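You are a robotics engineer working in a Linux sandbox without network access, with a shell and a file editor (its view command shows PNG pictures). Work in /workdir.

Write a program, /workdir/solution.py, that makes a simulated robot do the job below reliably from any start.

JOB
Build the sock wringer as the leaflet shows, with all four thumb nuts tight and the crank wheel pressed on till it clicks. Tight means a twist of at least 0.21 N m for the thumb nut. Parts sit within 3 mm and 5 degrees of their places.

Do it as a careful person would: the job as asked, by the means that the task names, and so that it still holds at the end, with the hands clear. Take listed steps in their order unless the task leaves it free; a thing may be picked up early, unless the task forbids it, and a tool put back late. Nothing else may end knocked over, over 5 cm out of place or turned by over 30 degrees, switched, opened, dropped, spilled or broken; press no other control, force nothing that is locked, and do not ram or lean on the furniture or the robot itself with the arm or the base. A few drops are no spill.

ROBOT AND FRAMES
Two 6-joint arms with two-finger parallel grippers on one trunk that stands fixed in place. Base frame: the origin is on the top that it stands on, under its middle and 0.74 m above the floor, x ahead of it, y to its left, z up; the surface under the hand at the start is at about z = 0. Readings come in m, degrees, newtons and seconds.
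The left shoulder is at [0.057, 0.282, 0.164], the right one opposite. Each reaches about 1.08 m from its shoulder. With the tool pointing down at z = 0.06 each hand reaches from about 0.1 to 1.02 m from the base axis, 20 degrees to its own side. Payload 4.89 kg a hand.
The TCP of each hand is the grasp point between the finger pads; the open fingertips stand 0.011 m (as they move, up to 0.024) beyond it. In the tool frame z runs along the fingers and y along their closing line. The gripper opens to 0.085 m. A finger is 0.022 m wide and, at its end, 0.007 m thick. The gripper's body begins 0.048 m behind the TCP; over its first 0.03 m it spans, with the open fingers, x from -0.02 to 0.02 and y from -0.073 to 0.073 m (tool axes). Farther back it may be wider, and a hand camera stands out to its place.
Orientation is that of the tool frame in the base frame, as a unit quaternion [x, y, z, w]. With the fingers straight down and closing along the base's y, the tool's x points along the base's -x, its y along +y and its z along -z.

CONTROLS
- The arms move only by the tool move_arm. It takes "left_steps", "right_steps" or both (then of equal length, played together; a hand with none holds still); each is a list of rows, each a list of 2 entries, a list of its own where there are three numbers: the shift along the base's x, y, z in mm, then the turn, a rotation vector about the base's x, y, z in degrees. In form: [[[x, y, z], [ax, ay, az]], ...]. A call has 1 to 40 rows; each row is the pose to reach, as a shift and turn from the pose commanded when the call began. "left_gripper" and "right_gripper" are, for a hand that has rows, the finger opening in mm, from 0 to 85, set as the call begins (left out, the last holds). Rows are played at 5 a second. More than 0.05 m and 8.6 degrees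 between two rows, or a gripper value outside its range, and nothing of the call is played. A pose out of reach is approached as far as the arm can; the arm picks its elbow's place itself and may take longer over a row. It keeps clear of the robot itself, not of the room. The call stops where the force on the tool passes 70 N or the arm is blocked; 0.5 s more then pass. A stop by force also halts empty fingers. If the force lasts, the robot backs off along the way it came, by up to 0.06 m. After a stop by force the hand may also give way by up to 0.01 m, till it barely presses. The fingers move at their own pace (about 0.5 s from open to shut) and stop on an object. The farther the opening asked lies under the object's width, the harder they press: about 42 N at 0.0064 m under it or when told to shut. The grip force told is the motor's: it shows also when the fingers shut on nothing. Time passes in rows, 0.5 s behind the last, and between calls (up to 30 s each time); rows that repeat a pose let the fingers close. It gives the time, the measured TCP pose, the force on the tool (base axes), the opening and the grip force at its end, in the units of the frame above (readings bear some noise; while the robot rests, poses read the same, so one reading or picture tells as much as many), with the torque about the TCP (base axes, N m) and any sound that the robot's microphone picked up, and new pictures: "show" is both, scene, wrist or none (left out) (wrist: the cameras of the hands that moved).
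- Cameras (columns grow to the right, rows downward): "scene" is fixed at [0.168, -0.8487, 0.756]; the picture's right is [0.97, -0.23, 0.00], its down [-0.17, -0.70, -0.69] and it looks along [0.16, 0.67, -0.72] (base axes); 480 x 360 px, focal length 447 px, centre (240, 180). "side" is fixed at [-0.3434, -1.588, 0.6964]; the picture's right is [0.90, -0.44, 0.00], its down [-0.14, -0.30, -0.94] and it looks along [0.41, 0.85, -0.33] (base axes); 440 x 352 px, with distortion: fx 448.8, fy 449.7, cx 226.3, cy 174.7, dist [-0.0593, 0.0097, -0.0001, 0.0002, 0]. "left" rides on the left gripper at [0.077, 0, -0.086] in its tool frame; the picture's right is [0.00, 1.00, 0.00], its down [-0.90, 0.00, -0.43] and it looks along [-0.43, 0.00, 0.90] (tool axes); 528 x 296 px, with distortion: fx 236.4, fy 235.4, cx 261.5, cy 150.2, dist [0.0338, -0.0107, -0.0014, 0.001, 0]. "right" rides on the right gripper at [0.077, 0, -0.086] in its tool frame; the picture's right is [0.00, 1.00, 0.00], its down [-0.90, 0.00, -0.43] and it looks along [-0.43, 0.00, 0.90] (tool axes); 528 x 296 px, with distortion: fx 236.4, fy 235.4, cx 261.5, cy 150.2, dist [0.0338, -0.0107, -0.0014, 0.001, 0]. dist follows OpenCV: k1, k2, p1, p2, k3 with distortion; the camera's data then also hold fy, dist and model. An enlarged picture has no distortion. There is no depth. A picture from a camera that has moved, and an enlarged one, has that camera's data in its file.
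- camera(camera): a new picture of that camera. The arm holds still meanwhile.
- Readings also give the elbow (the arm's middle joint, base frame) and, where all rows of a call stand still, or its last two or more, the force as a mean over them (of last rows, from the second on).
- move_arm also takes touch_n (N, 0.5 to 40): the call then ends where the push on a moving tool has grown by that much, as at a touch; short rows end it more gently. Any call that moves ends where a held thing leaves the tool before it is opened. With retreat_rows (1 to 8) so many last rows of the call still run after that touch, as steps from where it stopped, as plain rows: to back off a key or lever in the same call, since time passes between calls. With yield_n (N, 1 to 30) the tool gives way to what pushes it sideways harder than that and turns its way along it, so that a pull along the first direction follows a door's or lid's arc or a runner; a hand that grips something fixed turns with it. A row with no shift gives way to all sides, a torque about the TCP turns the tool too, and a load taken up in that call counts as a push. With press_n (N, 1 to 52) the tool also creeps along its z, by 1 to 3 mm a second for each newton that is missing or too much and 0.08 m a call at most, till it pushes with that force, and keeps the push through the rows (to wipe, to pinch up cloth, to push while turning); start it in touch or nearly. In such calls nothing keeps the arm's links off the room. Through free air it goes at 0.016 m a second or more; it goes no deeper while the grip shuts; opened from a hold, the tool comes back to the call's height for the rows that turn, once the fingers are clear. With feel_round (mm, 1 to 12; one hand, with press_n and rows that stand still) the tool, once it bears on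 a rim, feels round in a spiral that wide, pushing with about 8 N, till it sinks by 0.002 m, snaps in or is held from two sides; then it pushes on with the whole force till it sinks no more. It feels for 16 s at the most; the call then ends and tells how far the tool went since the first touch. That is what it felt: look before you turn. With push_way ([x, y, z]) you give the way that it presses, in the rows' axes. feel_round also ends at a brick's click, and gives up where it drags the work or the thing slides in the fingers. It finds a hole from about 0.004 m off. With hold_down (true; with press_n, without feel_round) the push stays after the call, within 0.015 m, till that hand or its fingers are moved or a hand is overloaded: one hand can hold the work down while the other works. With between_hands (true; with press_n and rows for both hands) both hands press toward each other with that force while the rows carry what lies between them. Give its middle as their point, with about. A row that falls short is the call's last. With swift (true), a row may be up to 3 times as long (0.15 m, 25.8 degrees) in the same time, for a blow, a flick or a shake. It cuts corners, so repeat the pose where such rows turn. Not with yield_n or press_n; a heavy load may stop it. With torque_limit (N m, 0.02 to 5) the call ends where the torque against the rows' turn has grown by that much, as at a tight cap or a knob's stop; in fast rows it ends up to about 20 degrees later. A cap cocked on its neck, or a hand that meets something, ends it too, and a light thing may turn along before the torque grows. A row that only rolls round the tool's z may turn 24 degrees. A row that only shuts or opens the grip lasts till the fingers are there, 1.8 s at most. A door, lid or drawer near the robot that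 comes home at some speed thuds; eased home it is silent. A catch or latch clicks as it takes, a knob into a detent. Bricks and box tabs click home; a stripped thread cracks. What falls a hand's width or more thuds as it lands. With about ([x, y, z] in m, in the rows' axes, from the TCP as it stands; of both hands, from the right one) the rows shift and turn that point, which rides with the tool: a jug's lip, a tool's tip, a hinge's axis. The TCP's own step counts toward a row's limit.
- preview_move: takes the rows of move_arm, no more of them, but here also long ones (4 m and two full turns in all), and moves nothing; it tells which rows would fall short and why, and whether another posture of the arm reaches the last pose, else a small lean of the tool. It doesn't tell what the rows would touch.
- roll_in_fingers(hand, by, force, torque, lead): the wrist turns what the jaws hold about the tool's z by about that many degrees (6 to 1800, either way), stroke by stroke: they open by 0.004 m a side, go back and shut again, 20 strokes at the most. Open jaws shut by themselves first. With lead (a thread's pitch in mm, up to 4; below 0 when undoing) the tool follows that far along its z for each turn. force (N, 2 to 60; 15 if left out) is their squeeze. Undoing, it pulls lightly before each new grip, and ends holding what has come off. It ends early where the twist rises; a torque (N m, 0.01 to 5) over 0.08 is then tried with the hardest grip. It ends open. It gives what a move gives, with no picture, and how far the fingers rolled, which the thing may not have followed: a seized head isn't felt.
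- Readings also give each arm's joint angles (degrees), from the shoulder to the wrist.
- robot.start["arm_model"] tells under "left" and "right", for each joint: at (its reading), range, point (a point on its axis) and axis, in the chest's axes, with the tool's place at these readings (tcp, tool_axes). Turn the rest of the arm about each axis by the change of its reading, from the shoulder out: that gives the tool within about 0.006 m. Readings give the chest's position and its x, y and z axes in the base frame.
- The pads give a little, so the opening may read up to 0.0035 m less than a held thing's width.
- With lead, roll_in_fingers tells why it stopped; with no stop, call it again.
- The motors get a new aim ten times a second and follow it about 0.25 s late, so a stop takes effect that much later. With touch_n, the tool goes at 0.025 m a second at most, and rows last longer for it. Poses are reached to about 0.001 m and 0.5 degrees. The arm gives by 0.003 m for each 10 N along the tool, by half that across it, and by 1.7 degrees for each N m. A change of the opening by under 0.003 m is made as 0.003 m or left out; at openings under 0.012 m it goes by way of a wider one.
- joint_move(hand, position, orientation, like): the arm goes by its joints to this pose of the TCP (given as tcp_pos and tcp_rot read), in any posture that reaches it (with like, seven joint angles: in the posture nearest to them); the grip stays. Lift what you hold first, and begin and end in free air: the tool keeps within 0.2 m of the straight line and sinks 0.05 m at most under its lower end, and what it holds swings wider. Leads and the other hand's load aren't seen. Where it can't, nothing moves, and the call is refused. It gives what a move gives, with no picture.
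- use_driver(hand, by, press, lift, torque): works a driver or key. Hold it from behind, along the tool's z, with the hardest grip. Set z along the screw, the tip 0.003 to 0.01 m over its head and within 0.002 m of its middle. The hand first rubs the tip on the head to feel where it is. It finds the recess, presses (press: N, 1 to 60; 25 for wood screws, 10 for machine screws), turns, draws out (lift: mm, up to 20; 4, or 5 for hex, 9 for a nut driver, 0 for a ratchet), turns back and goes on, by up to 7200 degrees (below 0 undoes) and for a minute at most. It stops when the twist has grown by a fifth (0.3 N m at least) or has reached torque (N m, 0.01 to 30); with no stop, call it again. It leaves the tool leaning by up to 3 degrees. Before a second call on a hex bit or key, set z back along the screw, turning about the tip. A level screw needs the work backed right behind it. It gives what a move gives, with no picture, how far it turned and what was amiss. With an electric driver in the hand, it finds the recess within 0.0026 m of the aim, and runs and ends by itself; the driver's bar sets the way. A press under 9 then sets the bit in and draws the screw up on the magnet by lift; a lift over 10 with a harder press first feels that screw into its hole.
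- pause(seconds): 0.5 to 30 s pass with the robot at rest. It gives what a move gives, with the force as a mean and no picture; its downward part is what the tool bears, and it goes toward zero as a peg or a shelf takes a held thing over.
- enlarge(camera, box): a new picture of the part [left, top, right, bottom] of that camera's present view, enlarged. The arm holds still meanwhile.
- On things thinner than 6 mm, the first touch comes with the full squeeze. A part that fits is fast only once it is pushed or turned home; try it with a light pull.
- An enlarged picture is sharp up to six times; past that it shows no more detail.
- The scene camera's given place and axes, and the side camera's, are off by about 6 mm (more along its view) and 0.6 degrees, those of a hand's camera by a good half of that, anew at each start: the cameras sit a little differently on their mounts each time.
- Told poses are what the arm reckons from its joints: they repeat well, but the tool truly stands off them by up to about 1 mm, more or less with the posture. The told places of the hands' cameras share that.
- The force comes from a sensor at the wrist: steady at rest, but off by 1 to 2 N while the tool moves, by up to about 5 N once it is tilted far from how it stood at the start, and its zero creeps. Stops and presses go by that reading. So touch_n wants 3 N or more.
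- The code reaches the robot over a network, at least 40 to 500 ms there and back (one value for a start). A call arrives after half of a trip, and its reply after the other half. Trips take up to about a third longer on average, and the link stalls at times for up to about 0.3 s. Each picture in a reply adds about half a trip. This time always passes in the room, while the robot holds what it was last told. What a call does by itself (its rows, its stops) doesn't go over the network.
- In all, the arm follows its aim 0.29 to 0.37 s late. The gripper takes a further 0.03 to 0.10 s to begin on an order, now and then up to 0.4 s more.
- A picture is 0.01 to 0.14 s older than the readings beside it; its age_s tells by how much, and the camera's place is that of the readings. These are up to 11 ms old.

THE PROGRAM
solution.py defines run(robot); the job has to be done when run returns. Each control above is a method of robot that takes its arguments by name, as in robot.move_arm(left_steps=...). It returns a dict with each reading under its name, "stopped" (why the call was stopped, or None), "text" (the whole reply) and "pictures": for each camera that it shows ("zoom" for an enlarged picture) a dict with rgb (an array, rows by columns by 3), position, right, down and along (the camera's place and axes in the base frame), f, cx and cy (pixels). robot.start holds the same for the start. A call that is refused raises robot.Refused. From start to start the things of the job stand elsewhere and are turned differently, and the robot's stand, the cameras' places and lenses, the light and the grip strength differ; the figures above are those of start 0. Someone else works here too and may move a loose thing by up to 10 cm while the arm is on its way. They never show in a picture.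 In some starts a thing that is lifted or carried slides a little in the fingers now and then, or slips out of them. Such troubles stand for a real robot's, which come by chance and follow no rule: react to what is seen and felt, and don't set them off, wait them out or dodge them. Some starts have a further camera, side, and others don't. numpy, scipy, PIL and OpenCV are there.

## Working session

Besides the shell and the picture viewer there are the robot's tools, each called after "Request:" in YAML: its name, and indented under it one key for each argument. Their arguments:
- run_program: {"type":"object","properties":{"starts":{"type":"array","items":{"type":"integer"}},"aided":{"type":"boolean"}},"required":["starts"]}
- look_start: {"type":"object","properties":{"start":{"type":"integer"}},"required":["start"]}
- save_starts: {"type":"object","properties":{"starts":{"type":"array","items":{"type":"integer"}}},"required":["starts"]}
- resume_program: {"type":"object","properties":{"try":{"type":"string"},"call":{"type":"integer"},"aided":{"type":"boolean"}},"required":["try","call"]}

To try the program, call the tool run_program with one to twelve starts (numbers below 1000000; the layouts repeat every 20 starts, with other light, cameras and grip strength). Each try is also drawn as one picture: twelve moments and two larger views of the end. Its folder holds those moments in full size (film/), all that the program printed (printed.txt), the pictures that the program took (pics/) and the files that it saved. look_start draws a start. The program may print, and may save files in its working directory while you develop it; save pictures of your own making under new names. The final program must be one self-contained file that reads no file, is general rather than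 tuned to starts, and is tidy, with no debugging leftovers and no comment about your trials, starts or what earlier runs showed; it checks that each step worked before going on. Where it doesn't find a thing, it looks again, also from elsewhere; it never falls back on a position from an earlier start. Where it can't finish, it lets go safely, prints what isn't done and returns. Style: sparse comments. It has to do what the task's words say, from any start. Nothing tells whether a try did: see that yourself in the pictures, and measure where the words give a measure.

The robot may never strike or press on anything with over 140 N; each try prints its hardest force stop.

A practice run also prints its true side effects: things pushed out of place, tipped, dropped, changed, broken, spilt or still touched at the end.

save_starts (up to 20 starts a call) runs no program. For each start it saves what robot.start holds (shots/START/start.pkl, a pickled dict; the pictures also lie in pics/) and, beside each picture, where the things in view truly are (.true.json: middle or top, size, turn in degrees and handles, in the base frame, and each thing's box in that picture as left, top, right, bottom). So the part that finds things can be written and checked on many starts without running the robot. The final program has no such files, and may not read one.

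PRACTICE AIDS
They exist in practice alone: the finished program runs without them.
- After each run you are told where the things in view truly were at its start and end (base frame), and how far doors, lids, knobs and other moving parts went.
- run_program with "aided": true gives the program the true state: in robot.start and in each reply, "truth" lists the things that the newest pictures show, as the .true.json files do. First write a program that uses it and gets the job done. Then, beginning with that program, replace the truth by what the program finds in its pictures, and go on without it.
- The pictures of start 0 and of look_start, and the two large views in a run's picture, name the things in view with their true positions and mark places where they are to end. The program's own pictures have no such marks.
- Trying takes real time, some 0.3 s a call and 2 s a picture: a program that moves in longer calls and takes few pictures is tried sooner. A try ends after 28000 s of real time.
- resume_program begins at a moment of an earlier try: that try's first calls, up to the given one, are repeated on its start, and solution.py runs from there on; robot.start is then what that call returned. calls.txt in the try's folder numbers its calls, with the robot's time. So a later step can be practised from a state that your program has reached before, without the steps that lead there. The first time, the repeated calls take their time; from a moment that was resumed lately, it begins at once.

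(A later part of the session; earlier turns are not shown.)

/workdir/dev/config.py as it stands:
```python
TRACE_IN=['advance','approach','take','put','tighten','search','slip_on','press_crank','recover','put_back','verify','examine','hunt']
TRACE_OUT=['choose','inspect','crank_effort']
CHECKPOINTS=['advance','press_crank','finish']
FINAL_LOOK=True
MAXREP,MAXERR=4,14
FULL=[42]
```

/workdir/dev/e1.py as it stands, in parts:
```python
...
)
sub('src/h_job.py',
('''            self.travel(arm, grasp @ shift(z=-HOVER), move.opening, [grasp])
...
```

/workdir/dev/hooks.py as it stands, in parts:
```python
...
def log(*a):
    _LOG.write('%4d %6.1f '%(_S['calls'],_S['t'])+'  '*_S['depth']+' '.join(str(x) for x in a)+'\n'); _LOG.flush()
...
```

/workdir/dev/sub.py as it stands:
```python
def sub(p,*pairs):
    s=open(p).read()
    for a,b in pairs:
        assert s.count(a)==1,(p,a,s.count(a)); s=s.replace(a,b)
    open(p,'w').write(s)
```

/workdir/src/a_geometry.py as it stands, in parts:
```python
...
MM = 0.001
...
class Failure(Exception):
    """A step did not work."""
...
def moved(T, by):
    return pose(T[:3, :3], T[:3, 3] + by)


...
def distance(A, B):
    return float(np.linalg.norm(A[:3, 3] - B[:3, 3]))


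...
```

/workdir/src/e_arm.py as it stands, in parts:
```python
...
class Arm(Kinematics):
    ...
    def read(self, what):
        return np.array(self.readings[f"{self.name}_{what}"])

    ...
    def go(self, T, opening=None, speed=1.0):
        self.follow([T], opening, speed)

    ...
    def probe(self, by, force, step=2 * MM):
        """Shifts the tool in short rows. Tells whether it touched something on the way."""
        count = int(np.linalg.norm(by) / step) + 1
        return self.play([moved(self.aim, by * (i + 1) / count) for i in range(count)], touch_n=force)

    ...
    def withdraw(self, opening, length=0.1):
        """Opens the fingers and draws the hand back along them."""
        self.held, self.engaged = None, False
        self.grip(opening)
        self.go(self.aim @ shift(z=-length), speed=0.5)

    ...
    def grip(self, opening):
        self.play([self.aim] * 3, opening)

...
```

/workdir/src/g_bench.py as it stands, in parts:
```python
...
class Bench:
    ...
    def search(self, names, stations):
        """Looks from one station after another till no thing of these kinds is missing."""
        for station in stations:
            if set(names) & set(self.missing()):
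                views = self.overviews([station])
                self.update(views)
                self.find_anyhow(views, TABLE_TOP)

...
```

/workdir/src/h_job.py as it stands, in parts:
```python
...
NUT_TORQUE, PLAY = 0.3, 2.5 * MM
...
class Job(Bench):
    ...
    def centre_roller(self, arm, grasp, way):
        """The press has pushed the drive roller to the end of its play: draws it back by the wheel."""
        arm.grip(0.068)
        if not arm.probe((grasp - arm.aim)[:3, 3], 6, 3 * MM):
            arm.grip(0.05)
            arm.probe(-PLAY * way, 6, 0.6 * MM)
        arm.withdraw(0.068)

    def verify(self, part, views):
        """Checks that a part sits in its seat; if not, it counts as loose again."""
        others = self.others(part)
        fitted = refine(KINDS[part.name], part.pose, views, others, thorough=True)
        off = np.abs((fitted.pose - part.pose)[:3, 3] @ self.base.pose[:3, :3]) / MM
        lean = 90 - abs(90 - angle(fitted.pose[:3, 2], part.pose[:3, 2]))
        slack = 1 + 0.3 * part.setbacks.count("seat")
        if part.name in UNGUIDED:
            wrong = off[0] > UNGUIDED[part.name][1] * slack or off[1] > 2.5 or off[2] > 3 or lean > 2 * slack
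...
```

```bash
cd /workdir && cat dev/hooks.py && cat dev/lg.sh && cat dev/sum.sh && cat dev/build.py
```

```text
# ---- development hooks (not part of the final program)
import pickle, time, sys, os, traceback, warnings
warnings.filterwarnings("ignore",message="Gimbal")
np.set_printoptions(precision=4,suppress=True,linewidth=200)
_LOG=open('log.txt','a'); _S=dict(calls=0,t=0.0,views=0,job=None,depth=0)
def log(*a):
    _LOG.write('%4d %6.1f '%(_S['calls'],_S['t'])+'  '*_S['depth']+' '.join(str(x) for x in a)+'\n'); _LOG.flush()
def show(T): return '%s ypr%s'%(np.round(T[:3,3]*1000,1),np.round(Rotation.from_matrix(T[:3,:3]).as_euler('ZYX',degrees=True),1))
def diff(A,B,axes=None):
    R=np.eye(3) if axes is None else axes[:3,:3]
    return 'd%s r%s'%(np.round((A[:3,3]-B[:3,3])@R*1000,2),np.round(np.degrees(rotvec(A@inv(B)))@R,2))
_SN={id(s):n for n,s in SHAPES.items()}
class _Robot:
    def __init__(s,r): s.r=r; s.start=r.start; s.Refused=r.Refused
    def __getattr__(s,n):
        f=getattr(s.r,n)
        def g(**k):
            try: r=f(**k)
            except s.r.Refused as e: log('REFUSED',n,e); raise
            _S['calls']+=1; _S['t']=r.get('time_s',_S['t'])
            if n=='preview_move':
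                if 'short' in r['text']: log('preview',r['text'][:300])
            elif n not in('enlarge','camera') and not (n=='pause' and k['seconds']==0.5 and not r['stopped'] and 'sound' not in r['text']):
                h=k.get('hand') or ('left' if 'left_steps' in k else 'right')
                opts={a:(b if not isinstance(b,float) else round(b,2)) for a,b in k.items() if 'steps' not in a}
                if n!='move_arm' or r['stopped'] or 'out of reach' in r['text'] or set(opts)-{h+'_gripper'} or opts and opts[h+'_gripper']<r[h+'_opening']*1000-1:
                    log('>',n,h,len(k.get(h+'_steps',[])),opts,'p',np.round(np.array(r[h+'_tcp_pos'])*1000,1),'F',r[h+'_wrist_force'],'M',r[h+'_wrist_torque'],'o',r[h+'_opening'],r[h+'_grasp_force'],'|',(r['stopped'] or '').replace('the force on the tool changed by as much as was asked','TOUCH').replace('; the commanded pose now lies on the row\'s line, as far along as the tool got','').replace('; the commanded pose is now the measured one',' (M)').replace('stopped in ','').replace(' hand)',')'))
                if _S['job'] and any(a.engaged for a in _S['job'].arms.values()):
                    o='left' if h=='right' else 'right'; log('   other p',np.round(np.array(r[o+'_tcp_pos'])*1000,1),'F',r[o+'_wrist_force'],'M',r[o+'_wrist_torque'],r[o+'_grasp_force'])
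                extra=[l for l in r['text'].split('\n') if not any(l.startswith(p) for p in ('time_s','left_','right_','chest','stopped','stops so far','truth','left joints','right joints'))]
                if extra: log('  text:',' / '.join(extra)[:500])
            return r
        return g
def _brief(x):
    if isinstance(x,Thing): return x.name+show(x.pose)
    if isinstance(x,Arm): return x.name
    if isinstance(x,Move): return 'Move(%s w%.0f o%.0f rel%.0f drop%.0f cost%.2f %s lean%.0f at %s)'%(x.arm.name,x.grasp.width*1000,x.opening*1000,x.release*1000,x.drop*1000,x.cost,'final' if x.target.final else 'stage',tilt(x.target.pose@x.grasp.pose),show(x.target.pose))
    if isinstance(x,Fit): return 'Fit(%.2f/%.2f n%d %s)'%(x.support,x.colour,x.count,show(x.pose))
    if isinstance(x,np.ndarray) and x.shape==(4,4): return show(x)
    if isinstance(x,(tuple,list)): return '['+', '.join(_brief(y) for y in x)+']' if x and isinstance(x[0],(Thing,Fit,str)) else '..'
    if isinstance(x,(str,float,int,bool,np.bool_)) or x is None: return str(x)
    return '.'
def _trace(cls,name,enter=True):
    f=getattr(cls,name)
    def g(self,*a,**k):
        if enter: log(name,*map(_brief,a)); _S['depth']+=1
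        t=time.process_time()
        try: r=f(self,*a,**k)
        except Failure as e: log('!!',name,type(e).__name__,e); raise
        finally:
            if enter: _S['depth']-=1
        if not enter or r is not None: log(name,'->',_brief(r),'%.1fs'%(time.process_time()-t))
        return r
    setattr(cls,name,g)
if QUICK and int(os.getcwd().split('start')[-1]) not in FULL:
    def _tighten(self,move):
        arm,part=move.arm,move.arm.held; log('nut left %.1f'%(self.left_to_go(arm,move.target)*1000)); arm.withdraw(move.release)
        part.seat=moved(move.target.seat,0.0045*EZ); part.pose=self.base.pose@part.seat
    Job.tighten=_tighten
for _n in TRACE_IN:
    if hasattr(Job,_n): _trace(Job,_n)
for _n in TRACE_OUT:
    if hasattr(Job,_n): _trace(Job,_n,False)
_travel=Bench.travel
def _t(self,arm,T,*a,**k):
    try: return _travel(self,arm,T,*a,**k)
    except Failure as e: log('!! travel',arm.name,show(T),e); raise
Bench.travel=_t
def _state(job):
    return dict(things=[(t.name,t.pose,t.seat) for t in job.things],arms={n:dict(mount=a.mount,aim=a.aim,hold=a.hold,held=job.things.index(a.held) if a.held in job.things else None) for n,a in job.arms.items()},
                readings={k:v for k,v in job.arms['left'].readings.items() if k not in('pictures','truth')},calls=_S['calls'])
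_look=Arm.look
def _l(self,points,density):
    v=_look(self,points,density); _S['views']+=1; v.index=_S['views']; os.makedirs('v',exist_ok=True)
    pickle.dump(dict(png=cv2.imencode('.png',v.rgb)[1],f=v.f,centre=v.centre,told=v.pose@inv(self.mount),arm=self.name,tool=self.pose,opening=self.opening,state=_state(_S['job']),why=sys._getframe(1).f_code.co_name),open('v/%03d.pkl'%v.index,'wb'))
    return v
Arm.look=_l
_fit=fit
def fit(shape,start,views,*a,**k):
    r=_fit(shape,start,views,*a,**k); who=sys._getframe(1).f_code.co_name
    if who not in ('refine','find_pads','<genexpr>','settled','<listcomp>') and not (who=='check_hold' and 'prior' in k):
        tool=inv(inv(views[-1].covers[0][1])) if 'hold' in who else None
        log('fit',who,_SN.get(id(shape),'stack'),[v.index for v in views],'sup %.2f n%d'%(r.support,r.count),diff(r.pose,start,tool))
    return r
_ch=Job.check_hold
def _c(self,arm):
    T=arm.held.pose; _ch(self,arm); log('hold',diff(arm.held.pose,T,arm.pose))
Job.check_hold=_c
_refine=refine
def refine(kind,T,views,others,*a,**k):
    r=_refine(kind,T,views,others,*a,**k); who=sys._getframe(1).f_code.co_name
    if who not in ('detect','locate','<genexpr>','<listcomp>') and not (who=='update' and r.support>0.6): log('refine',who,_SN[id(kind.shape)],[v.index for v in views],_brief(r),diff(r.pose,T))
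    return r
_detect=detect
def detect(name,views,*a,**k):
    t=time.process_time(); r=_detect(name,views,*a,**k); log('detect',name,[v.index for v in views],'%.1fs'%(time.process_time()-t),_brief(r)); return r
_find_pads=find_pads
def find_pads(view,tool):
    f=_find_pads(view,tool); log('pads',diff(inv(view.pose)@tool@inv(f.pose)@view.pose,np.eye(4)),round(f.support,2)); return f
_init=Job.__init__
def _i(self,robot):
    if RESUME:
        st=pickle.load(open(RESUME,'rb')); first=pickle.load(open(os.path.dirname(RESUME)+'/start.pkl','rb')); now=robot.start
        robot.start=first; _init(self,robot); rd=self.arms['left'].readings; rd.update(st['readings']); rd.update({k:v for k,v in now.items() if k in st['readings']})
        self.things=[Thing(*t) for t in st['things']]; _S['calls']=st['calls']
        for n,a in st['arms'].items():
            A=self.arms[n]; A.mount=a['mount']; A.aim=a.get('aim',A.pose); A.hold=a['hold']; A.held=None if a['held'] is None else self.things[a['held']]
        self.survey=lambda:None; pickle.dump(first,open('start.pkl','wb'))
    else:
        _init(self,robot); pickle.dump(robot.start,open('start.pkl','wb'))
    _S['job']=self
Job.__init__=_i
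def checkpoint():
    if _S.get('saved')!=_S['calls']:
        _S['saved']=_S['calls']; pickle.dump(_state(_S['job']),open('cp%04d.pkl'%_S['calls'],'wb')); log('== checkpoint',_S['calls'])
def _cp(name):
    f=getattr(Job,name)
    def g(self,*a,**k):
        if not any(x.held for x in self.arms.values()): checkpoint()
        return f(self,*a,**k)
    setattr(Job,name,g)
for _n in CHECKPOINTS:
    if hasattr(Job,_n): _cp(_n)
_run=run
def run(robot):
    t=time.time()
    try: _run(_Robot(robot))
    except SystemExit: log('exit')
    except Exception as e:
        log(traceback.format_exc()); print('CRASH',repr(e),traceback.format_exc().split('\n')[-4].strip())
    if _S['job']: checkpoint()
    print('calls',_S['calls'],'sim %.0f real %.0f cpu %.0f'%(_S['t'],time.time()-t,time.process_time()))
_rec=Job.recover
def _r(self):
    e=str(sys.exc_info()[1]); _S.setdefault('errs',[]).append(e); print('%.0f s: %s'%(_S['t'],e))
    if len(_S['errs'])>=MAXREP and len(set(_S['errs'][-MAXREP:]))==1 and 'slipped' not in e or len(_S['errs'])>MAXERR:
        print('ABORT'); self.free_hands(); raise SystemExit
    _rec(self)
Job.recover=_r
_locate=locate
def locate(kind,views,box,others):
    t=time.process_time(); r=_locate(kind,views,box,others); log('locate',_SN[id(kind.shape)],[v.index for v in views],'%.1fs'%(time.process_time()-t),_brief(r)); return r
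def facing(arm, R, point, height):
    camera = R @ arm.camera
    along = camera[:3, 2]
    return moved(R, point - along * (point[2] - height) / along[2] - camera[:3, 3])
_fin=Job.finish
def _f(self):
    _fin(self)
    if not FINAL_LOOK or not self.named('base'): return
    with suppress(Failure):
        for t in self.named('crank'):
            if t.seat is not None:
                arm=self.arms['right']; out=t.pose[:3,2]
                for yaw in (90,-90):
                    R=turn(EZ,heading(out)+yaw)@DOWN
                    T=facing(arm,R,t.pose[:3,3]-0.02*out,0.3)
                    with suppress(Blocked):
                        self.travel(arm,T,0.085); v=arm.look(self.base.corners(0.03),3.5); self.sight_base([v])
                        for u in self.things:
                            if u.name in('crank','drive roller','lower roller','nut','tray') and u.seat is not None:
                                f=_refine(KINDS[u.name],u.pose,[v],self.others(u),thorough=True); log('END',u.name,'%.2f'%f.support,diff(f.pose,u.pose,self.base.pose))
                        break
        _fin(self)
Job.finish=_f
#!/bin/bash
# lg.sh RUN [pattern] : the log without tracebacks
grep -v 'text: stops so far\|^ *File\|^    [a-z~^ ]*[~^]\|^    [a-z]\|^$' /workdir/runs/$1*/log.txt | sed 's/ypr//g; s/  */ /g; s/\[ /[/g; s/ \]/]/g' | cut -c1-${W:-220}
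#!/bin/bash
for d in /workdir/runs/$1_*; do
 echo "== $(basename $d) torque stops: $(grep -c 'twist at the wrist rose' $d/log.txt) heard: $(grep -o 'heard: [a-z ,]*' $d/log.txt | sort | uniq -c | tr -s ' \n' ' ')"
 grep -E " END (drive|lower|crank|tray)" $d/log.txt | sed -E 's/^ *[0-9]+ +[0-9.]+ END //; s/ r\[.*//' | tr -s ' \n' ' '; echo
done
"""build.py [final] | [resume=path] [extra=file]"""
import glob,sys
args=dict((a.split('=')+[1])[:2] for a in sys.argv[1:])
text='\n'.join(open(f).read() for f in sorted(glob.glob('/workdir/src/*.py')))
if 'final' not in args:
    if 'extra' in args: text+='\n'+open(args['extra']).read()
    text+='\nRESUME=%r\nQUICK=%r\n'%(args.get('resume'),'quick' in args)+open('/workdir/dev/config.py').read()+open('/workdir/dev/hooks.py').read()
compile(text,'solution.py','exec')
open('/workdir/solution.py','w').write(text)
print(len(text.split('\n')),'lines')
```

```bash
cd /workdir && tail -n 45 runs/037_start138/log.txt | cut -c1-260; echo ------; tail -n 32 runs/037_start133/log.txt | cut -c1-260
```

```text
 959 2259.1       > move_arm left 3 {'press_n': 8, 'push_way': [0.06252751265955533, -0.998043240626682, -0.0], 'feel_round': 4} p [337.8 -15.4  95.6] F [2.0, 3.1, -4.3] M [0.53, 0.04, 0.06] o 0.054 27.4 | 
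 959 2259.1         text: the left tool went since the first touch: [0.0014, -0.0004, 0.0042]
 960 2260.4       > move_arm left 2 {'touch_n': 6} p [337.9 -15.2  95.4] F [0.4, -2.0, -2.6] M [0.51, 0.04, 0.04] o 0.054 28.1 | row 2 (left): TOUCH
 960 2260.4     slip_on -> True 0.1s
 965 2266.0     verify crank[336.5 -21.5  82.7] ypr[93.6 90.   0. ] ..
 965 2266.0       refine verify crank [160] Fit(0.83/0.85 n104 [337.7 -19.6  81.8] ypr[ -59.2   80.7 -153.9]) d[ 1.26  1.93 -0.89] r[-8.01 -4.68  1.04]
 965 2266.0 == checkpoint 965
 965 2266.0 press_crank
 967 2275.8   > move_arm right 16 {'touch_n': 8} p [ 344.2 -134.1  152.6] F [0.7, 1.1, 0.1] M [-0.12, 0.16, 0.04] o 0.0304 0.0 | 
 967 2275.8      other p [334.1  52.6 169.2] F [0.6, -4.3, -1.3] M [0.41, 0.08, -0.03] 0.1
 968 2277.4   > move_arm right 3 {'right_gripper': 0.0} p [ 344.2 -134.1  152.7] F [0.6, 1.3, 0.6] M [-0.1, 0.23, -0.25] o 0.0161 46.5 | 
 968 2277.4      other p [334.1  52.6 169.2] F [0.3, -4.0, -1.3] M [0.38, 0.05, 0.0] 0.0
 969 2279.2      other p [ 344.2 -134.1  152.7] F [1.1, 1.9, 0.0] M [-0.22, 0.16, -0.3] 46.9
 970 2283.2   > move_arm left 16 {'touch_n': 8} p [333.4  14.5  98.8] F [0.2, -3.0, -0.7] M [0.41, 0.04, 0.02] o 0.0319 0.1 | 
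 970 2283.2      other p [ 344.2 -134.1  152.7] F [0.6, 2.2, 1.0] M [-0.46, 0.19, -0.47] 47.1
 971 2285.6   > move_arm left 12 {'touch_n': 6} p [334.    4.6  99.8] F [-0.2, -1.3, -0.7] M [0.44, 0.02, 0.03] o 0.0319 0.0 | row 9 (left): TOUCH
 971 2285.6      other p [ 344.2 -134.1  152.7] F [0.9, 1.4, 0.1] M [-0.1, 0.09, -0.06] 46.5
 972 2287.0   > move_arm left 3 {'press_n': 30, 'push_way': [0.06318321679834682, -0.9980019444445052, -0.0]} p [334.3   1.8 100.3] F [-1.6, 24.6, 4.6] M [0.66, 0.09, -0.04] o 0.0329 2.3 | 
 972 2287.0      other p [ 344.2 -134.6  152.7] F [1.0, -0.2, 0.2] M [-0.36, 0.18, -0.06] 46.7
 972 2287.0     text: heard: snap
 973 2289.2      other p [ 344.2 -134.5  152.7] F [0.5, -0.9, 0.7] M [-0.49, 0.14, -0.25] 46.7
 974 2290.8      other p [ 344.2 -134.5  152.7] F [0.6, -1.7, 0.9] M [-0.2, 0.15, -0.16] 47.1
 975 2292.3      other p [ 344.2 -134.5  152.7] F [0.7, -2.5, 0.1] M [0.22, 0.1, 0.04] 46.6
 976 2294.3      other p [ 344.2 -134.5  152.7] F [0.6, -2.2, 0.1] M [0.18, 0.11, 0.04] 47.3
 977 2297.1   > move_arm left 10 {'touch_n': 6} p [335.5 -17.3  95.7] F [0.1, -2.9, -0.2] M [0.42, 0.05, 0.01] o 0.0679 0.1 | 
 977 2297.1      other p [ 344.2 -134.5  152.7] F [0.7, -0.5, 0.1] M [-0.39, 0.12, -0.14] 46.7
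 978 2298.7   > move_arm left 3 {'left_gripper': 50.0} p [337.3 -16.6  96.1] F [4.5, 0.2, 1.4] M [0.44, -0.04, 0.21] o 0.0536 17.8 | 
 978 2298.7      other p [ 344.2 -134.5  152.7] F [0.6, -0.7, 0.1] M [-0.25, 0.11, -0.05] 47.2
 979 2300.3   > move_arm left 5 {'touch_n': 6} p [337.2 -16.5  96.1] F [2.7, -1.9, -0.1] M [0.45, -0.01, 0.05] o 0.0536 17.5 | row 5 (left): TOUCH
 979 2300.3      other p [ 344.2 -134.4  152.7] F [0.0, 0.1, 1.6] M [-0.14, 0.24, 0.13] 46.5
 980 2301.9      other p [ 344.2 -134.4  152.7] F [0.5, 2.1, 0.4] M [-0.46, 0.1, -0.16] 46.6
 981 2304.3      other p [ 344.2 -134.4  152.7] F [0.7, 0.2, 0.0] M [0.13, 0.13, 0.06] 47.0
 983 2307.9 == checkpoint 983
1000 2326.9 fit sight_base stack [161] sup 0.51 n491 d[ 1.42 -1.2   0.01] r[ 0.    0.01 -0.16]
1000 2326.9 fit sight_base stack [161] sup 0.60 n488 d[ 1.73 -1.51  0.  ] r[-0.   -0.   -0.49]
1000 2326.9 END drive roller 0.90 d[1.55 0.28 0.7 ] r[ 0.04 -1.18  0.29]
1000 2326.9 END lower roller 0.92 d[-0.34  0.16 -0.32] r[ 0.   -1.22  0.1 ]
1000 2326.9 END tray 0.95 d[-0.47  0.4  -0.4 ] r[ 6.61  0.3  -0.68]
1000 2326.9 END crank 0.87 d[ 1.97  0.17 -0.11] r[ 3.53 -0.32 -0.04]
1000 2326.9 END nut 0.75 d[-0.41  2.62  2.21] r[ 1.96 -0.22  0.  ]
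1000 2326.9 END nut 0.69 d[-3.4   0.96  3.22] r[0.42 0.55 0.07]
1000 2326.9 END nut 0.68 d[ 0.04  0.17 -0.87] r[0.76 1.12 0.02]
1000 2326.9 END nut 0.62 d[-2.22  1.04  1.9 ] r[ 0.69  0.37 21.11]
1000 2326.9 == checkpoint 1000
1002 2339.2 == checkpoint 1002
------
 759 1887.5      other p [ 373.2 -160.6  152.7] F [-2.7, 1.8, 0.9] M [-0.39, 0.13, -0.17] 46.6
 760 1889.3   > move_arm left 12 {'touch_n': 6} p [394.2  14.9  91.9] F [0.8, -1.5, 2.3] M [0.42, 0.03, -0.05] o 0.0325 0.1 | row 6 (left): TOUCH
 760 1889.3      other p [ 373.2 -160.6  152.7] F [-0.9, 0.4, 0.6] M [0.03, 0.03, 0.01] 46.4
 761 1891.4   > move_arm left 3 {'press_n': 30, 'push_way': [-0.11696329572694687, -0.9931362381127228, -0.0]} p [394.1   7.7  93.2] F [2.5, 27.1, 3.9] M [0.5, 0.01, -0.16] o 0.0313 8.6 | 
 761 1891.4      other p [ 372.6 -161.9  152.5] F [-0.1, -4.2, -0.2] M [-0.01, -0.05, -0.08] 47.1
 761 1891.4     text: heard: snap
 762 1893.6   > move_arm left 7 {} p [395.   21.   92.4] F [0.6, -1.1, 0.7] M [0.2, 0.01, -0.03] o 0.0319 0.1 | row 5 (left): the held thing left the tool (M)
 762 1893.6      other p [ 372.6 -161.9  152.5] F [-0.2, 0.9, 0.7] M [-0.39, 0.06, -0.18] 46.6
 763 1895.2      other p [ 372.6 -161.9  152.5] F [0.1, -0.5, 0.0] M [0.29, 0.0, 0.17] 47.5
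 764 1896.8      other p [ 372.6 -161.9  152.5] F [0.3, 1.3, 0.4] M [-0.37, 0.07, -0.1] 46.5
 765 1898.4      other p [ 372.6 -161.9  152.5] F [0.0, 0.4, 0.4] M [0.02, 0.04, -0.01] 47.0
 766 1901.3   > move_arm left 10 {'touch_n': 6} p [392.  -12.1  92.7] F [0.5, -0.8, 0.5] M [0.15, 0.02, -0.01] o 0.0679 0.1 | 
 766 1901.3      other p [ 372.6 -161.9  152.5] F [0.2, 1.1, 0.9] M [-0.34, 0.12, -0.2] 47.1
 767 1902.9   > move_arm left 3 {'left_gripper': 50.0} p [391.9 -11.7  92.7] F [1.3, -0.3, 1.0] M [0.14, 0.09, -0.11] o 0.0539 18.0 | 
 767 1902.9      other p [ 372.6 -161.9  152.5] F [0.4, -0.3, 0.1] M [0.33, 0.0, 0.23] 47.3
 768 1904.8   > move_arm left 5 {'touch_n': 6} p [391.9  -9.7  92.7] F [1.5, -2.8, 1.3] M [0.11, 0.11, -0.1] o 0.0539 17.6 | 
 768 1904.8      other p [ 372.6 -161.9  152.5] F [0.5, 1.2, 0.2] M [-0.27, 0.08, -0.03] 47.3
 769 1906.4      other p [ 372.6 -161.9  152.5] F [0.3, -0.1, 0.0] M [0.3, 0.01, 0.22] 47.1
 770 1908.9      other p [ 372.6 -161.9  152.5] F [0.1, 0.0, 0.8] M [-0.06, 0.07, -0.08] 47.1
 772 1912.5 == checkpoint 772
 789 1930.6 fit sight_base stack [111] sup 0.42 n483 d[-1.3  -0.56  0.06] r[ 0.   -0.01 -0.28]
 789 1930.6 fit sight_base stack [111] sup 0.57 n485 d[-1.74 -2.02  0.  ] r[-0.   -0.   -0.12]
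 789 1930.6 END drive roller 0.85 d[ 0.37  0.41 -0.23] r[  1.73 -38.8  175.21]
 789 1930.6 END lower roller 0.96 d[ 0.54 -0.16 -0.71] r[-0.    1.22  0.68]
 789 1930.6 END tray 0.97 d[ 0.64 -0.61  3.51] r[-3.35 -1.42 -0.49]
 789 1930.6 END crank 0.78 d[ 1.27  0.16 -2.68] r[ 0.86  0.18 -0.73]
 789 1930.6 END nut 0.69 d[ 0.19 -0.8   0.07] r[-0.89 -0.92  0.  ]
 789 1930.6 END nut 0.63 d[ 1.59 -0.78  1.56] r[ -0.32  -0.47 -20.  ]
 789 1930.6 END nut 0.71 d[ 3.9  -1.49  3.64] r[-0.58 -1.25  0.03]
 789 1930.6 END nut 0.76 d[ 0.59 -2.9   2.44] r[ -2.02  -0.36 -20.01]
 789 1930.6 == checkpoint 789
 791 1944.2 == checkpoint 791
```

```bash
cd /workdir && for d in runs/03[3-7]_start*; do [ -f $d/log.txt ] || continue; n=$(grep -n "gripper': 50.0" $d/log.txt | tail -1 | cut -d: -f1); [ -z "$n" ] && continue; echo "$(basename $d) $(python3 - <<EOF
import re,numpy as np
L=open('$d/log.txt').read().split('\n')
i=$n-1
def g(l):
    p=np.array(re.search(r' p \[(.*?)\]',l).group(1).split(),float); F=np.array(eval(re.search(r' F (\[.*?\])',l).group(1))); return p,F
prev=[l for l in L[:i] if '> move_arm' in l][-1]; nxt=[l for l in L[i+1:] if '> move_arm' in l]
pr=[l for l in L[:i] if 'push_way' in l][-1]; way=np.array(eval(re.search(r"push_way': (\[.*?\])",pr).group(1))); side=np.cross([0,0,1],way)
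p0,F0=g(prev); p1,F1=g(L[i]); p2,F2=g(nxt[0])
A=np.array([way,side,[0,0,1]])
end=[re.sub(r'.*END ','',l).split(' r[')[0] for l in L if 'END drive' in l]
print('grip',np.round(A@(p1-p0),1),'dF',np.round(A@(F1-F0),1),'pull',np.round(A@(p2-p1),1),'dF',np.round(A@(F2-F0),1),'TOUCH' in nxt[0],'wayY %.1f'%way[1],end)
EOF
)"; done 2>&1 | sed 's/  */ /g; s/\[ /[/g; s/ \]/]/g; s/drive roller//'
```

```text
035_start72 grip [-0.2 -0. 0.1] dF [-0.4 -0. 0.7] pull [-2.1 -0.1 -0.1] dF [2.1 0.9 0.9] False wayY 1.0 [' 0.97 d[0.17 -0.76 -0.09]']
035_start75 grip [-0.2 -0.1 0.3] dF [-0.1 -0. 0.4] pull [-1.9 0.4 -0.3] dF [2.2 -0.4 0.6] False wayY -0.0 [' 0.95 d[0.12 0.28 -0.82]']
036_start101 grip [-0.3 -0.1 0.1] dF [-0.2 -0.3 0.6] pull [-2. -0. 0.] dF [2.5 -0.2 0.8] False wayY -1.0 [' 0.81 d[0.19 -1.44 -3.87]']
036_start105 grip [-0.3 0. 0.1] dF [-0.2 -0.3 -0.2] pull [-2.1 0.3 0.] dF [1.2 -0.7 0.3] False wayY -1.0 [' 0.81 d[-0.26 -0.41 0.59]']
036_start107 grip [-0.5 -0.9 -0.5] dF [-3. -4. 1.4] pull [-1.1 0. 0.1] dF [3.2 -1.7 0.9] False wayY -0.9 [' 0.73 d[-2.71 0.35 -0.02]']
036_start82 grip [-0.4 0. 0.2] dF [-1. 2.3 0.] pull [-2.1 0. 0.] dF [2.8 0.4 0.3] False wayY -1.0 [' 0.83 d[0.16 -1.06 -0.07]']
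036_start88 grip [-0.6 0.3 0.2] dF [-1.6 3.1 0.4] pull [-1. 0.3 -0.2] dF [2.3 0.9 0.3] False wayY -0.9 [' 0.88 d[-5.5 -0.44 0.31]']
036_start90 grip [-0.4 -1.2 -0.6] dF [-1.6 -6.2 -0.8] pull [-0.6 -0.1 -0.1] dF [2.7 -4.1 -1.1] False wayY -1.0 [' 0.86 d[-1.44 0.24 -0.14]']
036_start94 grip [-0.4 1. 0.2] dF [-0.8 2.7 0.5] pull [-1.4 -0.1 0.1] dF [1.5 1.2 0.6] False wayY -1.0 [' 0.89 d[0.31 -0.2 -0.61]']
036_start99 grip [0.5 0.1 0.3] dF [-0.4 -0.3 0.1] pull [-2.1 0.1 -0.1] dF [3.2 -0.9 0.6] False wayY -1.0 [' 0.84 d[0.46 0.44 -0.46]']
037_start116 grip [-0.4 0. 0.] dF [0.1 -0. 0.3] pull [-1.8 -0.1 0.1] dF [2.5 -0.9 0.7] False wayY -1.0 [' 0.81 d[-3.12 0.77 3.45]']
037_start120 grip [-0.2 -0.2 0.1] dF [-3.4 0.4 0.3] pull [-1.8 -0.4 0.2] dF [1.4 1.6 0.5] False wayY 1.0 [' 0.98 d[-0.08 -0.12 -0.32]']
037_start123 grip [-0.6 1. -0.2] dF [-0.6 3.7 1.] pull [-0.8 0.1 -0.2] dF [3.4 1.2 1.3] False wayY 0.9 [' 0.93 d[-0.9 -0.7 0.27]']
037_start124 grip [-0.3 -0.4 0.4] dF [-0.3 0.3 3.7] pull [-1. 0.1 0.1] dF [-1.2 -0.9 0.5] True wayY 1.0 [' 0.95 d[-0.82 0.43 -0.32]']
037_start126 grip [-0.3 -0.5 0.] dF [-0. -0.2 -0.1] pull [-1.3 0. -0.1] dF [2.4 -0.5 0.2] False wayY -1.0 [' 0.92 d[0.9 -1.29 -3.18]']
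037_start129 grip [-0.5 -1.8 -0.8] dF [-2. -4.8 0.1] pull [-0.2 -0.1 0.] dF [-1.5 -2.8 0.] True wayY -1.0 [' 0.71 d[0.89 0.94 2.53]']
037_start131 grip [-0.3 0.1 0.3] dF [-2.8 -0.6 0.3] pull [-2. -0.1 0.] dF [3.1 -0.6 0.7] False wayY -0.8 [' 0.80 d[1.08 -0.73 2.69]']
037_start133 grip [-0.4 -0.1 0.] dF [-0.6 0.7 0.5] pull [-2. -0.2 0.] dF [1.9 1.2 0.8] False wayY -1.0 [' 0.85 d[0.37 0.41 -0.23]']
037_start135 grip [-0.1 -0.4 0.1] dF [-3. 0.4 0.3] pull [-2. 0.1 -0.1] dF [1.9 -0.7 0.8] False wayY -0.1 [' 0.83 d[1.58 -0.53 -2.23]']
037_start137 grip [-0.4 0.1 0.1] dF [0.1 0.6 -0.3] pull [-2. 0.3 0.1] dF [1.9 -1.4 0.6] False wayY -1.0 [' 0.89 d[-0.24 0.55 -0.37]']
037_start138 grip [-0.6 1.8 0.4] dF [-2.8 4.6 1.6] pull [-0.1 -0.1 0.] dF [-0.8 2.7 0.1] True wayY -1.0 [' 0.90 d[1.55 0.28 0.7]']
037_start49 grip [-0.3 -0.3 0.] dF [0.5 -0.1 -0.2] pull [-2.2 -0.2 -0.2] dF [3.1 -0.6 0.] False wayY -1.0 [' 0.85 d[0.34 0.06 0.72]']
```

```bash
cd /workdir && cat dev/sub.py && python3 - <<'EOF'
import sys; sys.path.insert(0,'dev')
from sub import sub
sub('src/h_job.py',('''        arm.grip(0.068)
        if not arm.probe((grasp - arm.aim)[:3, 3], 6, 3 * MM):
            arm.grip(0.05)
            arm.probe(-PLAY * way, 6, 0.6 * MM)
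        arm.withdraw(0.068)
''','''        arm.grip(0.068)
        if arm.probe((grasp - arm.aim)[:3, 3], 6, 3 * MM) and distance(arm.pose, grasp) > 3 * MM:
            raise Failure("the hand met something on its way to the crank's rim")
        arm.grip(0.05)
        arm.go(arm.pose)
        middle, left = moved(arm.pose, -PLAY * way), PLAY
        for _ in range(3):
            if left > 0.8 * MM:
                arm.probe(-left * way, 8, 0.6 * MM)
                left = (arm.pose - middle)[:3, 3] @ way
        arm.withdraw(0.068)
        if left > 1.8 * MM:
            raise Failure("the drive roller did not slide back")
'''))
EOF
cat dev/config.py; ls runs/037_start129/cp*.pkl | tail -5; ls runs/036_start90/cp*.pkl | tail -5; grep -n "press_crank" runs/037_start129/log.txt runs/036_start90/log.txt runs/037_start124/log.txt; python3 dev/build.py resume=/workdir/runs/037_start138/cp0965.pkl
```

```text
def sub(p,*pairs):
    s=open(p).read()
    for a,b in pairs:
        assert s.count(a)==1,(p,a,s.count(a)); s=s.replace(a,b)
    open(p,'w').write(s)
TRACE_IN=['advance','approach','take','put','tighten','search','slip_on','press_crank','recover','put_back','verify','examine','hunt']
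TRACE_OUT=['choose','inspect','crank_effort']
CHECKPOINTS=['advance','press_crank','finish']
FINAL_LOOK=True
MAXREP,MAXERR=4,14
FULL=[42]
runs/037_start129/cp0886.pkl
runs/037_start129/cp0925.pkl
runs/037_start129/cp0943.pkl
runs/037_start129/cp0960.pkl
runs/037_start129/cp0962.pkl
runs/036_start90/cp0992.pkl
runs/036_start90/cp1029.pkl
runs/036_start90/cp1047.pkl
runs/036_start90/cp1064.pkl
runs/036_start90/cp1066.pkl
runs/037_start129/log.txt:602: 925 2094.8 press_crank
runs/036_start90/log.txt:670:1029 2237.3 press_crank
runs/037_start124/log.txt:496: 769 1921.8 press_crank
2548 lines
```

```bash
cd /workdir && cat src/b_shapes.py | sed -n 150,327p
```

```text
        if len(self.boxes) + len(self.drums) > 1:
            found = found[~self.hides(found[:, 7:], eye, -0.3 * MM)]
        return found[:, :3], found[:, 3:6], found[:, 6]


class Group:
    """Several shapes, each with its pose, that are fitted as one."""

    def __init__(self, members):
        self.members = members

    def edges(self, eye):
        found = []
        for shape, T in self.members:
            points, tangents, weights = shape.edges(apply(inv(T), eye))
            rows = np.column_stack([apply(T, points), tangents @ T[:3, :3].T, weights])
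            for other, U in self.members:
                if U is not T:
                    rows = rows[~other.hides(apply(inv(U), rows[:, :3]), apply(inv(U), eye), 0.4 * MM)]
            found.append(rows)
        found = np.vstack(found)
        return found[:, :3], found[:, 3:6], found[:, 6]


STUD_X, STUD_Y, STUD_TOP, LEDGE, DECK, BOARD, HANDLE_FOOT = 80, 29, 139, 125, 16, 8, 126


def make_base():
    s = Shape(4)
    s.box((0, 0, 10), (220, 110, 12), fillet=3.4)
    for x, y in itertools.product((-STUD_X, STUD_X), (-STUD_Y, STUD_Y)):
        s.drum(x, y, 0, STUD_TOP, 3, rims=(False, False), skin=False, sides=False)
        s.outline(x, y, DECK + 5, LEDGE - 2, 3, 3)
    for x, y in itertools.product((-49, 49), (-31, 31)):
        s.box((x, y, DECK + 2), (20, 3, 4), edges=False, skin=False)
    return s.done()


def make_block():
    s = Shape(3)
    top, notch, mouth = 18.5, 4.6, 6.5
    s.box((0, 0, -5.5), (80, 18, 26), edges=False)
    for side in (-1, 1):
        s.box((side * 23, 0, 0), (34, 18, 37), edges=False)
        for face in (-1, 1):
            y, out = face * 9, face * EY
            s.line((side * mouth, y, top), (side * 40, y, top), out, EZ)
            s.line((side * 40, y, -top), (side * 40, y, top), out, side * EX)
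            s.line((side * 40, -9, face * top), (side * 40, 9, face * top), face * EZ, side * EX)
            s.line((0, y, -top), (side * 40, y, -top), out, -EZ)
            s.line((side * notch, y, top - 6.4), (side * notch, y, top - 2), out)
            for a, b in ((0, 45), (45, 90)):
                s.line(*[(side * notch * np.sin(t), y, top - 6.4 - notch * np.cos(t)) for t in np.radians([a, b])], out)
        s.line((side * mouth, -9, top), (side * mouth, 9, top), EZ, weight=0.5)
    s.holes([(-STUD_Y, 0), (STUD_Y, 0)], (-top, top), 3.5)
    return s.done()


def make_plate():
    s = Shape(3)
    s.box((0, 0, 0), (80, 18, 10), fillet=0.58)
    s.holes([(-STUD_Y, 0), (STUD_Y, 0)], (-5, 5), 3.8)
    return s.done()


def make_spring():
    s = Shape(2)
    s.drum(0, 0, -8, 8, 8.9)
    s.holes([(0, 0)], (-8, 8), 3.55)
    return s.done()


def make_nut():
    s = Shape(2)
    s.drum(0, 0, -2.5, 7.5, 13.6)
    s.drum(0, 0, -7.5, -2.5, 7, rims=(True, False), skin=False)
    s.holes([(0, 0)], (-7.5, 7.5), 3.25, weight=3)
    return s.done()


def make_roller(driven):
    s = Shape(4)
    end = 107 if driven else 91
    s.drum(0, 0, -69, 69, 17.9, fillet=1.8)
    s.drum(0, 0, -91, end, 4, rims=(False, False), skin=False, sides=False)
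    s.outline(0, 0, -89, end - 2, 3.8, 3.8, 0.5)
    for z, face in ((-91, -1), (end, 1)):
        s.ring(np.array([0, 0, z]), 3.8, face, weight=0.5, fillet=1.5)
    if driven:
        s.drum(0, 0, 91.5, 94.5, 7, skin=False)
    return s.done()


def make_bridge():
    s = Shape(4)
    for side in (-1, 1):
        s.box((side * STUD_X, 0, 0), (18, 80, 10))
        for face in (-1, 1):
            s.line((-71, side * 11, face * 5), (71, side * 11, face * 5), side * EY, face * EZ)
    s.box((0, 0, 0), (150, 22, 10), edges=False)
    s.box((0, 0, 9), (100, 16, 16), fillet=2)
    s.holes(list(itertools.product((-STUD_X, STUD_X), (-STUD_Y, STUD_Y))), (-5, 5), 3.6)
    return s.done()


def make_tray():
    s = Shape(4)
    s.box((0, 0, 0), (128, 56, 10), edges=False)
    for side, face in itertools.product((-1, 1), repeat=2):
        s.line((-57, side * 28, face * 5), (57, side * 28, face * 5), side * EY, face * EZ, fillet=0.8)
        s.line((side * 64, -21, face * 5), (side * 64, 21, face * 5), side * EX, face * EZ, fillet=0.8)
    return s.done()


def make_crank():
    s = Shape(3)
    s.drum(0, 0, -6, 6, 26.9, fillet=1.3)
    s.drum(0, 0, -18, -6, 10, rims=(True, False), skin=False)
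    s.drum(18, 0, 6, 28.3, 5.3, rims=(False, False), skin=False, sides=False)
    s.outline(18, 0, 7, 25, 5.2, 6.3, 2)
    s.ring(np.array([18, 0, 28.3]), 6.3, 1, weight=2, fillet=3)
    return s.done()


def make_board(length, width):
    s = Shape(12)
    s.box((0, 0, 0), (length, width, BOARD))
    s.done(0.05)
    s.boxes = [(np.array([0, 0, BOARD / 2 - 50]) * MM, np.array([length / 2, width / 2, 50]) * MM)]
    return s


def make_leaflet():
    s = Shape(12)
    s.box((0, 0, 0), (2, 420, 297))
    s.done(0.05)
    s.boxes.append((np.array([0.06, 0, -0.06]), np.array([0.06, 0.21, 0.1])))
    return s


@dataclass
class Kind:
    """A kind of thing. Its tint is a middle and a spread (see View.tints); its rests are the
    ways it can lie: axis and degrees of tilt, and the span of headings that look different.
    Its flip turns it over into a pose that is easily mistaken for it."""
    shape: Shape
    count: int
    tint: tuple
    rests: list
    round: bool = False
    flip: np.ndarray = None


OVER = turn(EX, 180)
GREEN = ((-0.28, -0.17, -0.3), (0.19, 0.13, 1.5))
SLATE = ((-0.02, 0.03, -0.4), (0.07, 0.07, 0.5))
KINDS = {
    "leaflet": Kind(make_leaflet(), 1, ((0.05, -0.07, 0.6), (0.12, 0.12, 0.55)), [(EY, 30, 20)]),
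    "base": Kind(make_base(), 1, GREEN, [(EX, 0, 180)]),
    "roller board": Kind(make_board(320, 250), 1, SLATE, [(EX, 0, 180)]),
    "parts board": Kind(make_board(300, 250), 1, SLATE, [(EX, 0, 180)]),
    "drive roller": Kind(make_roller(True), 1, ((0.7, -0.09, -0.5), (0.35, 0.16, 1.5)), [(EY, 90, 360)], True, OVER),
    "lower roller": Kind(make_roller(False), 1, ((0.11, -0.2, 0.1), (0.09, 0.11, 1.2)), [(EY, 90, 180)], True),
    "bridge": Kind(make_bridge(), 1, GREEN, [(EX, 0, 180)]),
    "tray": Kind(make_tray(), 1, ((0.04, -0.04, 0.6), (0.09, 0.09, 0.55)), [(EX, 0, 180)]),
    "block": Kind(make_block(), 4, ((0.26, -0.35, 0), (0.16, 0.15, 2)), [(EX, 0, 180), (EX, 90, 360)], False, OVER),
    "crank": Kind(make_crank(), 1, ((0.01, 0, -0.9), (0.09, 0.09, 0.8)),
                  [(EX, 0, 360)] + [(turn(EZ, spin)[:3, 1], 36, 360) for spin in range(0, 360, 72)], False, OVER),
    "nut": Kind(make_nut(), 4, ((0.17, -0.6, 0), (0.2, 0.33, 2)),
                [(EY, 0, 1), (EY, 40, 360), (EY, 180, 1)], True, shift(z=5 * MM) @ OVER),
    "spring": Kind(make_spring(), 4, ((0.6, -0.53, -0.3), (0.27, 0.25, 2)),
                   [(EY, 0, 1), (EY, 30, 360), (EY, 90, 180)], True),
    "plate": Kind(make_plate(), 2, ((0.03, -0.02, 0.3), (0.13, 0.13, 1.2)), [(EX, 0, 180)]),
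}
SHAPES = {name: kind.shape for name, kind in KINDS.items()}
BOARDS = ("roller board", "parts board")
FIXTURES = ("leaflet", "base", *BOARDS)
```

Request:
resume_program:
  try: "037_start138"
  call: 965

```text
start 138: the program ran to its end; ended at 2341 s after 38 calls; force stops 0; side effects: none; picture: runs/038_start138/film.png
truly, at the start (base frame, m): wringer base middle [0.344, -0.135, 0.069], turned -86.0 degrees; bearing block middle [0.445, 0.236, 0.027], turned -90.0 degrees; rubber spring middle [0.291, 0.291, 0.011], turned 101.0 degrees; bearing block middle [0.462, 0.182, 0.027], turned -107.0 degrees; rubber spring middle [0.369, 0.294, 0.008], turned -178.0 degrees; bearing block middle [0.445, 0.128, 0.027], turned -90.0 degrees; rubber spring middle [0.31, 0.213, 0.016], turned -151.0 degrees; bearing block middle [0.429, 0.054, 0.027], turned -55.0 degrees; rubber spring middle [0.304, 0.175, 0.016], turned 131.0 degrees; keeper plate middle [0.345, 0.215, 0.013], turned 0.0 degrees; keeper plate middle [0.345, 0.095, 0.013], turned 0.0 degrees; lower roller middle [0.222, -0.425, 0.026], turned 180.0 degrees; drive roller middle [0.29, -0.433, 0.026], turned 180.0 degrees; top bridge middle [0.378, -0.425, 0.019], turned -90.0 degrees; drip tray middle [0.477, -0.385, 0.013], turned -90.0 degrees; thumb nut middle [0.223, 0.245, 0.016], turned -90.0 degrees
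truly, at the end (base frame, m): wringer base middle [0.344, -0.135, 0.069], turned -87.0 degrees; bearing block middle [0.34, -0.056, 0.034], turned -87.0 degrees; rubber spring middle [0.378, -0.213, 0.108], turned 114.0 degrees; bearing block middle [0.34, -0.056, 0.071], turned -87.0 degrees; rubber spring middle [0.319, -0.217, 0.108], turned 116.0 degrees; bearing block middle [0.349, -0.216, 0.071], turned -87.0 degrees; rubber spring middle [0.369, -0.054, 0.108], turned 166.0 degrees; bearing block middle [0.349, -0.216, 0.034], turned -87.0 degrees; rubber spring middle [0.311, -0.057, 0.108], turned 119.0 degrees; keeper plate middle [0.349, -0.216, 0.095], turned -87.0 degrees; keeper plate middle [0.34, -0.056, 0.095], turned -87.0 degrees; lower roller middle [0.344, -0.135, 0.046], turned 3.0 degrees; drive roller middle [0.344, -0.128, 0.083], turned -177.0 degrees; top bridge middle [0.344, -0.135, 0.127], turned -87.0 degrees; drip tray middle [0.345, -0.135, 0.021], turned -87.0 degrees; thumb nut middle [0.369, -0.054, 0.133], turned -110.0 degrees
calls 1003 sim 2341 real 378 cpu 6
```

```bash
cd /workdir && grep -v "other p" runs/038_start138/log.txt | tail -n 28 | cut -c1-230
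```

```text
 965    0.0 == checkpoint 965
 965    0.0 press_crank
 967 2275.7   > move_arm right 16 {'touch_n': 8} p [ 343.6 -134.   152.2] F [0.8, 0.9, -0.1] M [-0.1, 0.17, 0.01] o 0.0304 0.1 | 
 968 2277.3   > move_arm right 3 {'right_gripper': 0.0} p [ 344.1 -134.   152.5] F [3.2, 1.7, 1.4] M [-0.17, 0.24, -0.17] o 0.0161 46.7 | 
 970 2283.1   > move_arm left 16 {'touch_n': 8} p [333.5  14.2  98.9] F [0.3, -3.1, 0.0] M [0.47, 0.05, 0.01] o 0.0319 0.0 | 
 971 2285.4   > move_arm left 12 {'touch_n': 6} p [334.4   4.5  99.5] F [0.3, -1.9, -0.4] M [0.4, 0.06, 0.01] o 0.0324 0.5 | row 8 (left): TOUCH
 972 2286.8   > move_arm left 3 {'press_n': 30, 'push_way': [0.06318321679834682, -0.9980019444445052, -0.0]} p [334.2   1.9 100.1] F [-1.5, 25.5, 4.9] M [0.72, 0.1, -0.02] o 0.0329 2.0 | 
 972 2286.8     text: heard: snap
 977 2296.9   > move_arm left 10 {'touch_n': 6} p [335.2 -17.3  95.8] F [0.4, -2.5, -0.3] M [0.37, 0.08, 0.0] o 0.0679 0.1 | 
 978 2298.5   > move_arm left 3 {'left_gripper': 50.0} p [337.2 -16.5  96.4] F [4.8, 0.6, 1.7] M [0.43, -0.01, 0.19] o 0.0536 17.9 | 
 980 2301.9   > move_arm left 5 {'touch_n': 8} p [336.8 -14.6  96.3] F [1.5, -4.3, -1.0] M [0.43, 0.02, 0.04] o 0.0536 17.3 | 
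 984 2309.5 == checkpoint 984
1001 2328.5 fit sight_base stack [1] sup 0.44 n491 d[ 1.01 -1.08  0.03] r[0.   0.   0.11]
1001 2328.5 fit sight_base stack [1] sup 0.60 n496 d[ 1.8  -1.44  0.  ] r[-0.   -0.   -0.51]
1001 2328.5 END drive roller 0.90 d[-0.1  -1.52 -3.47] r[ 0.41 -4.72  2.08]
1001 2328.5 END lower roller 0.87 d[-0.27 -0.14 -0.34] r[ 0.01 -0.53  0.22]
1001 2328.5 END tray 0.96 d[-0.55  0.14 -0.38] r[ 7.03  0.96 -0.53]
1001 2328.5 END crank 0.84 d[-0.55 -0.99 -0.67] r[ 3.23 -0.3   0.33]
1001 2328.5 END nut 0.75 d[-0.57  1.95  2.17] r[ 1.98 -0.02  0.  ]
1001 2328.5 END nut 0.69 d[-3.64  1.02  2.88] r[ 0.33  0.68 -1.43]
1001 2328.5 END nut 0.67 d[-0.55  0.87  1.47] r[3.59 0.45 0.18]
1001 2328.5 END nut 0.65 d[-2.19  1.06  1.61] r[ 0.63  0.37 18.92]
1001 2328.5 == checkpoint 1001
1003 2341.1 == checkpoint 1003
```

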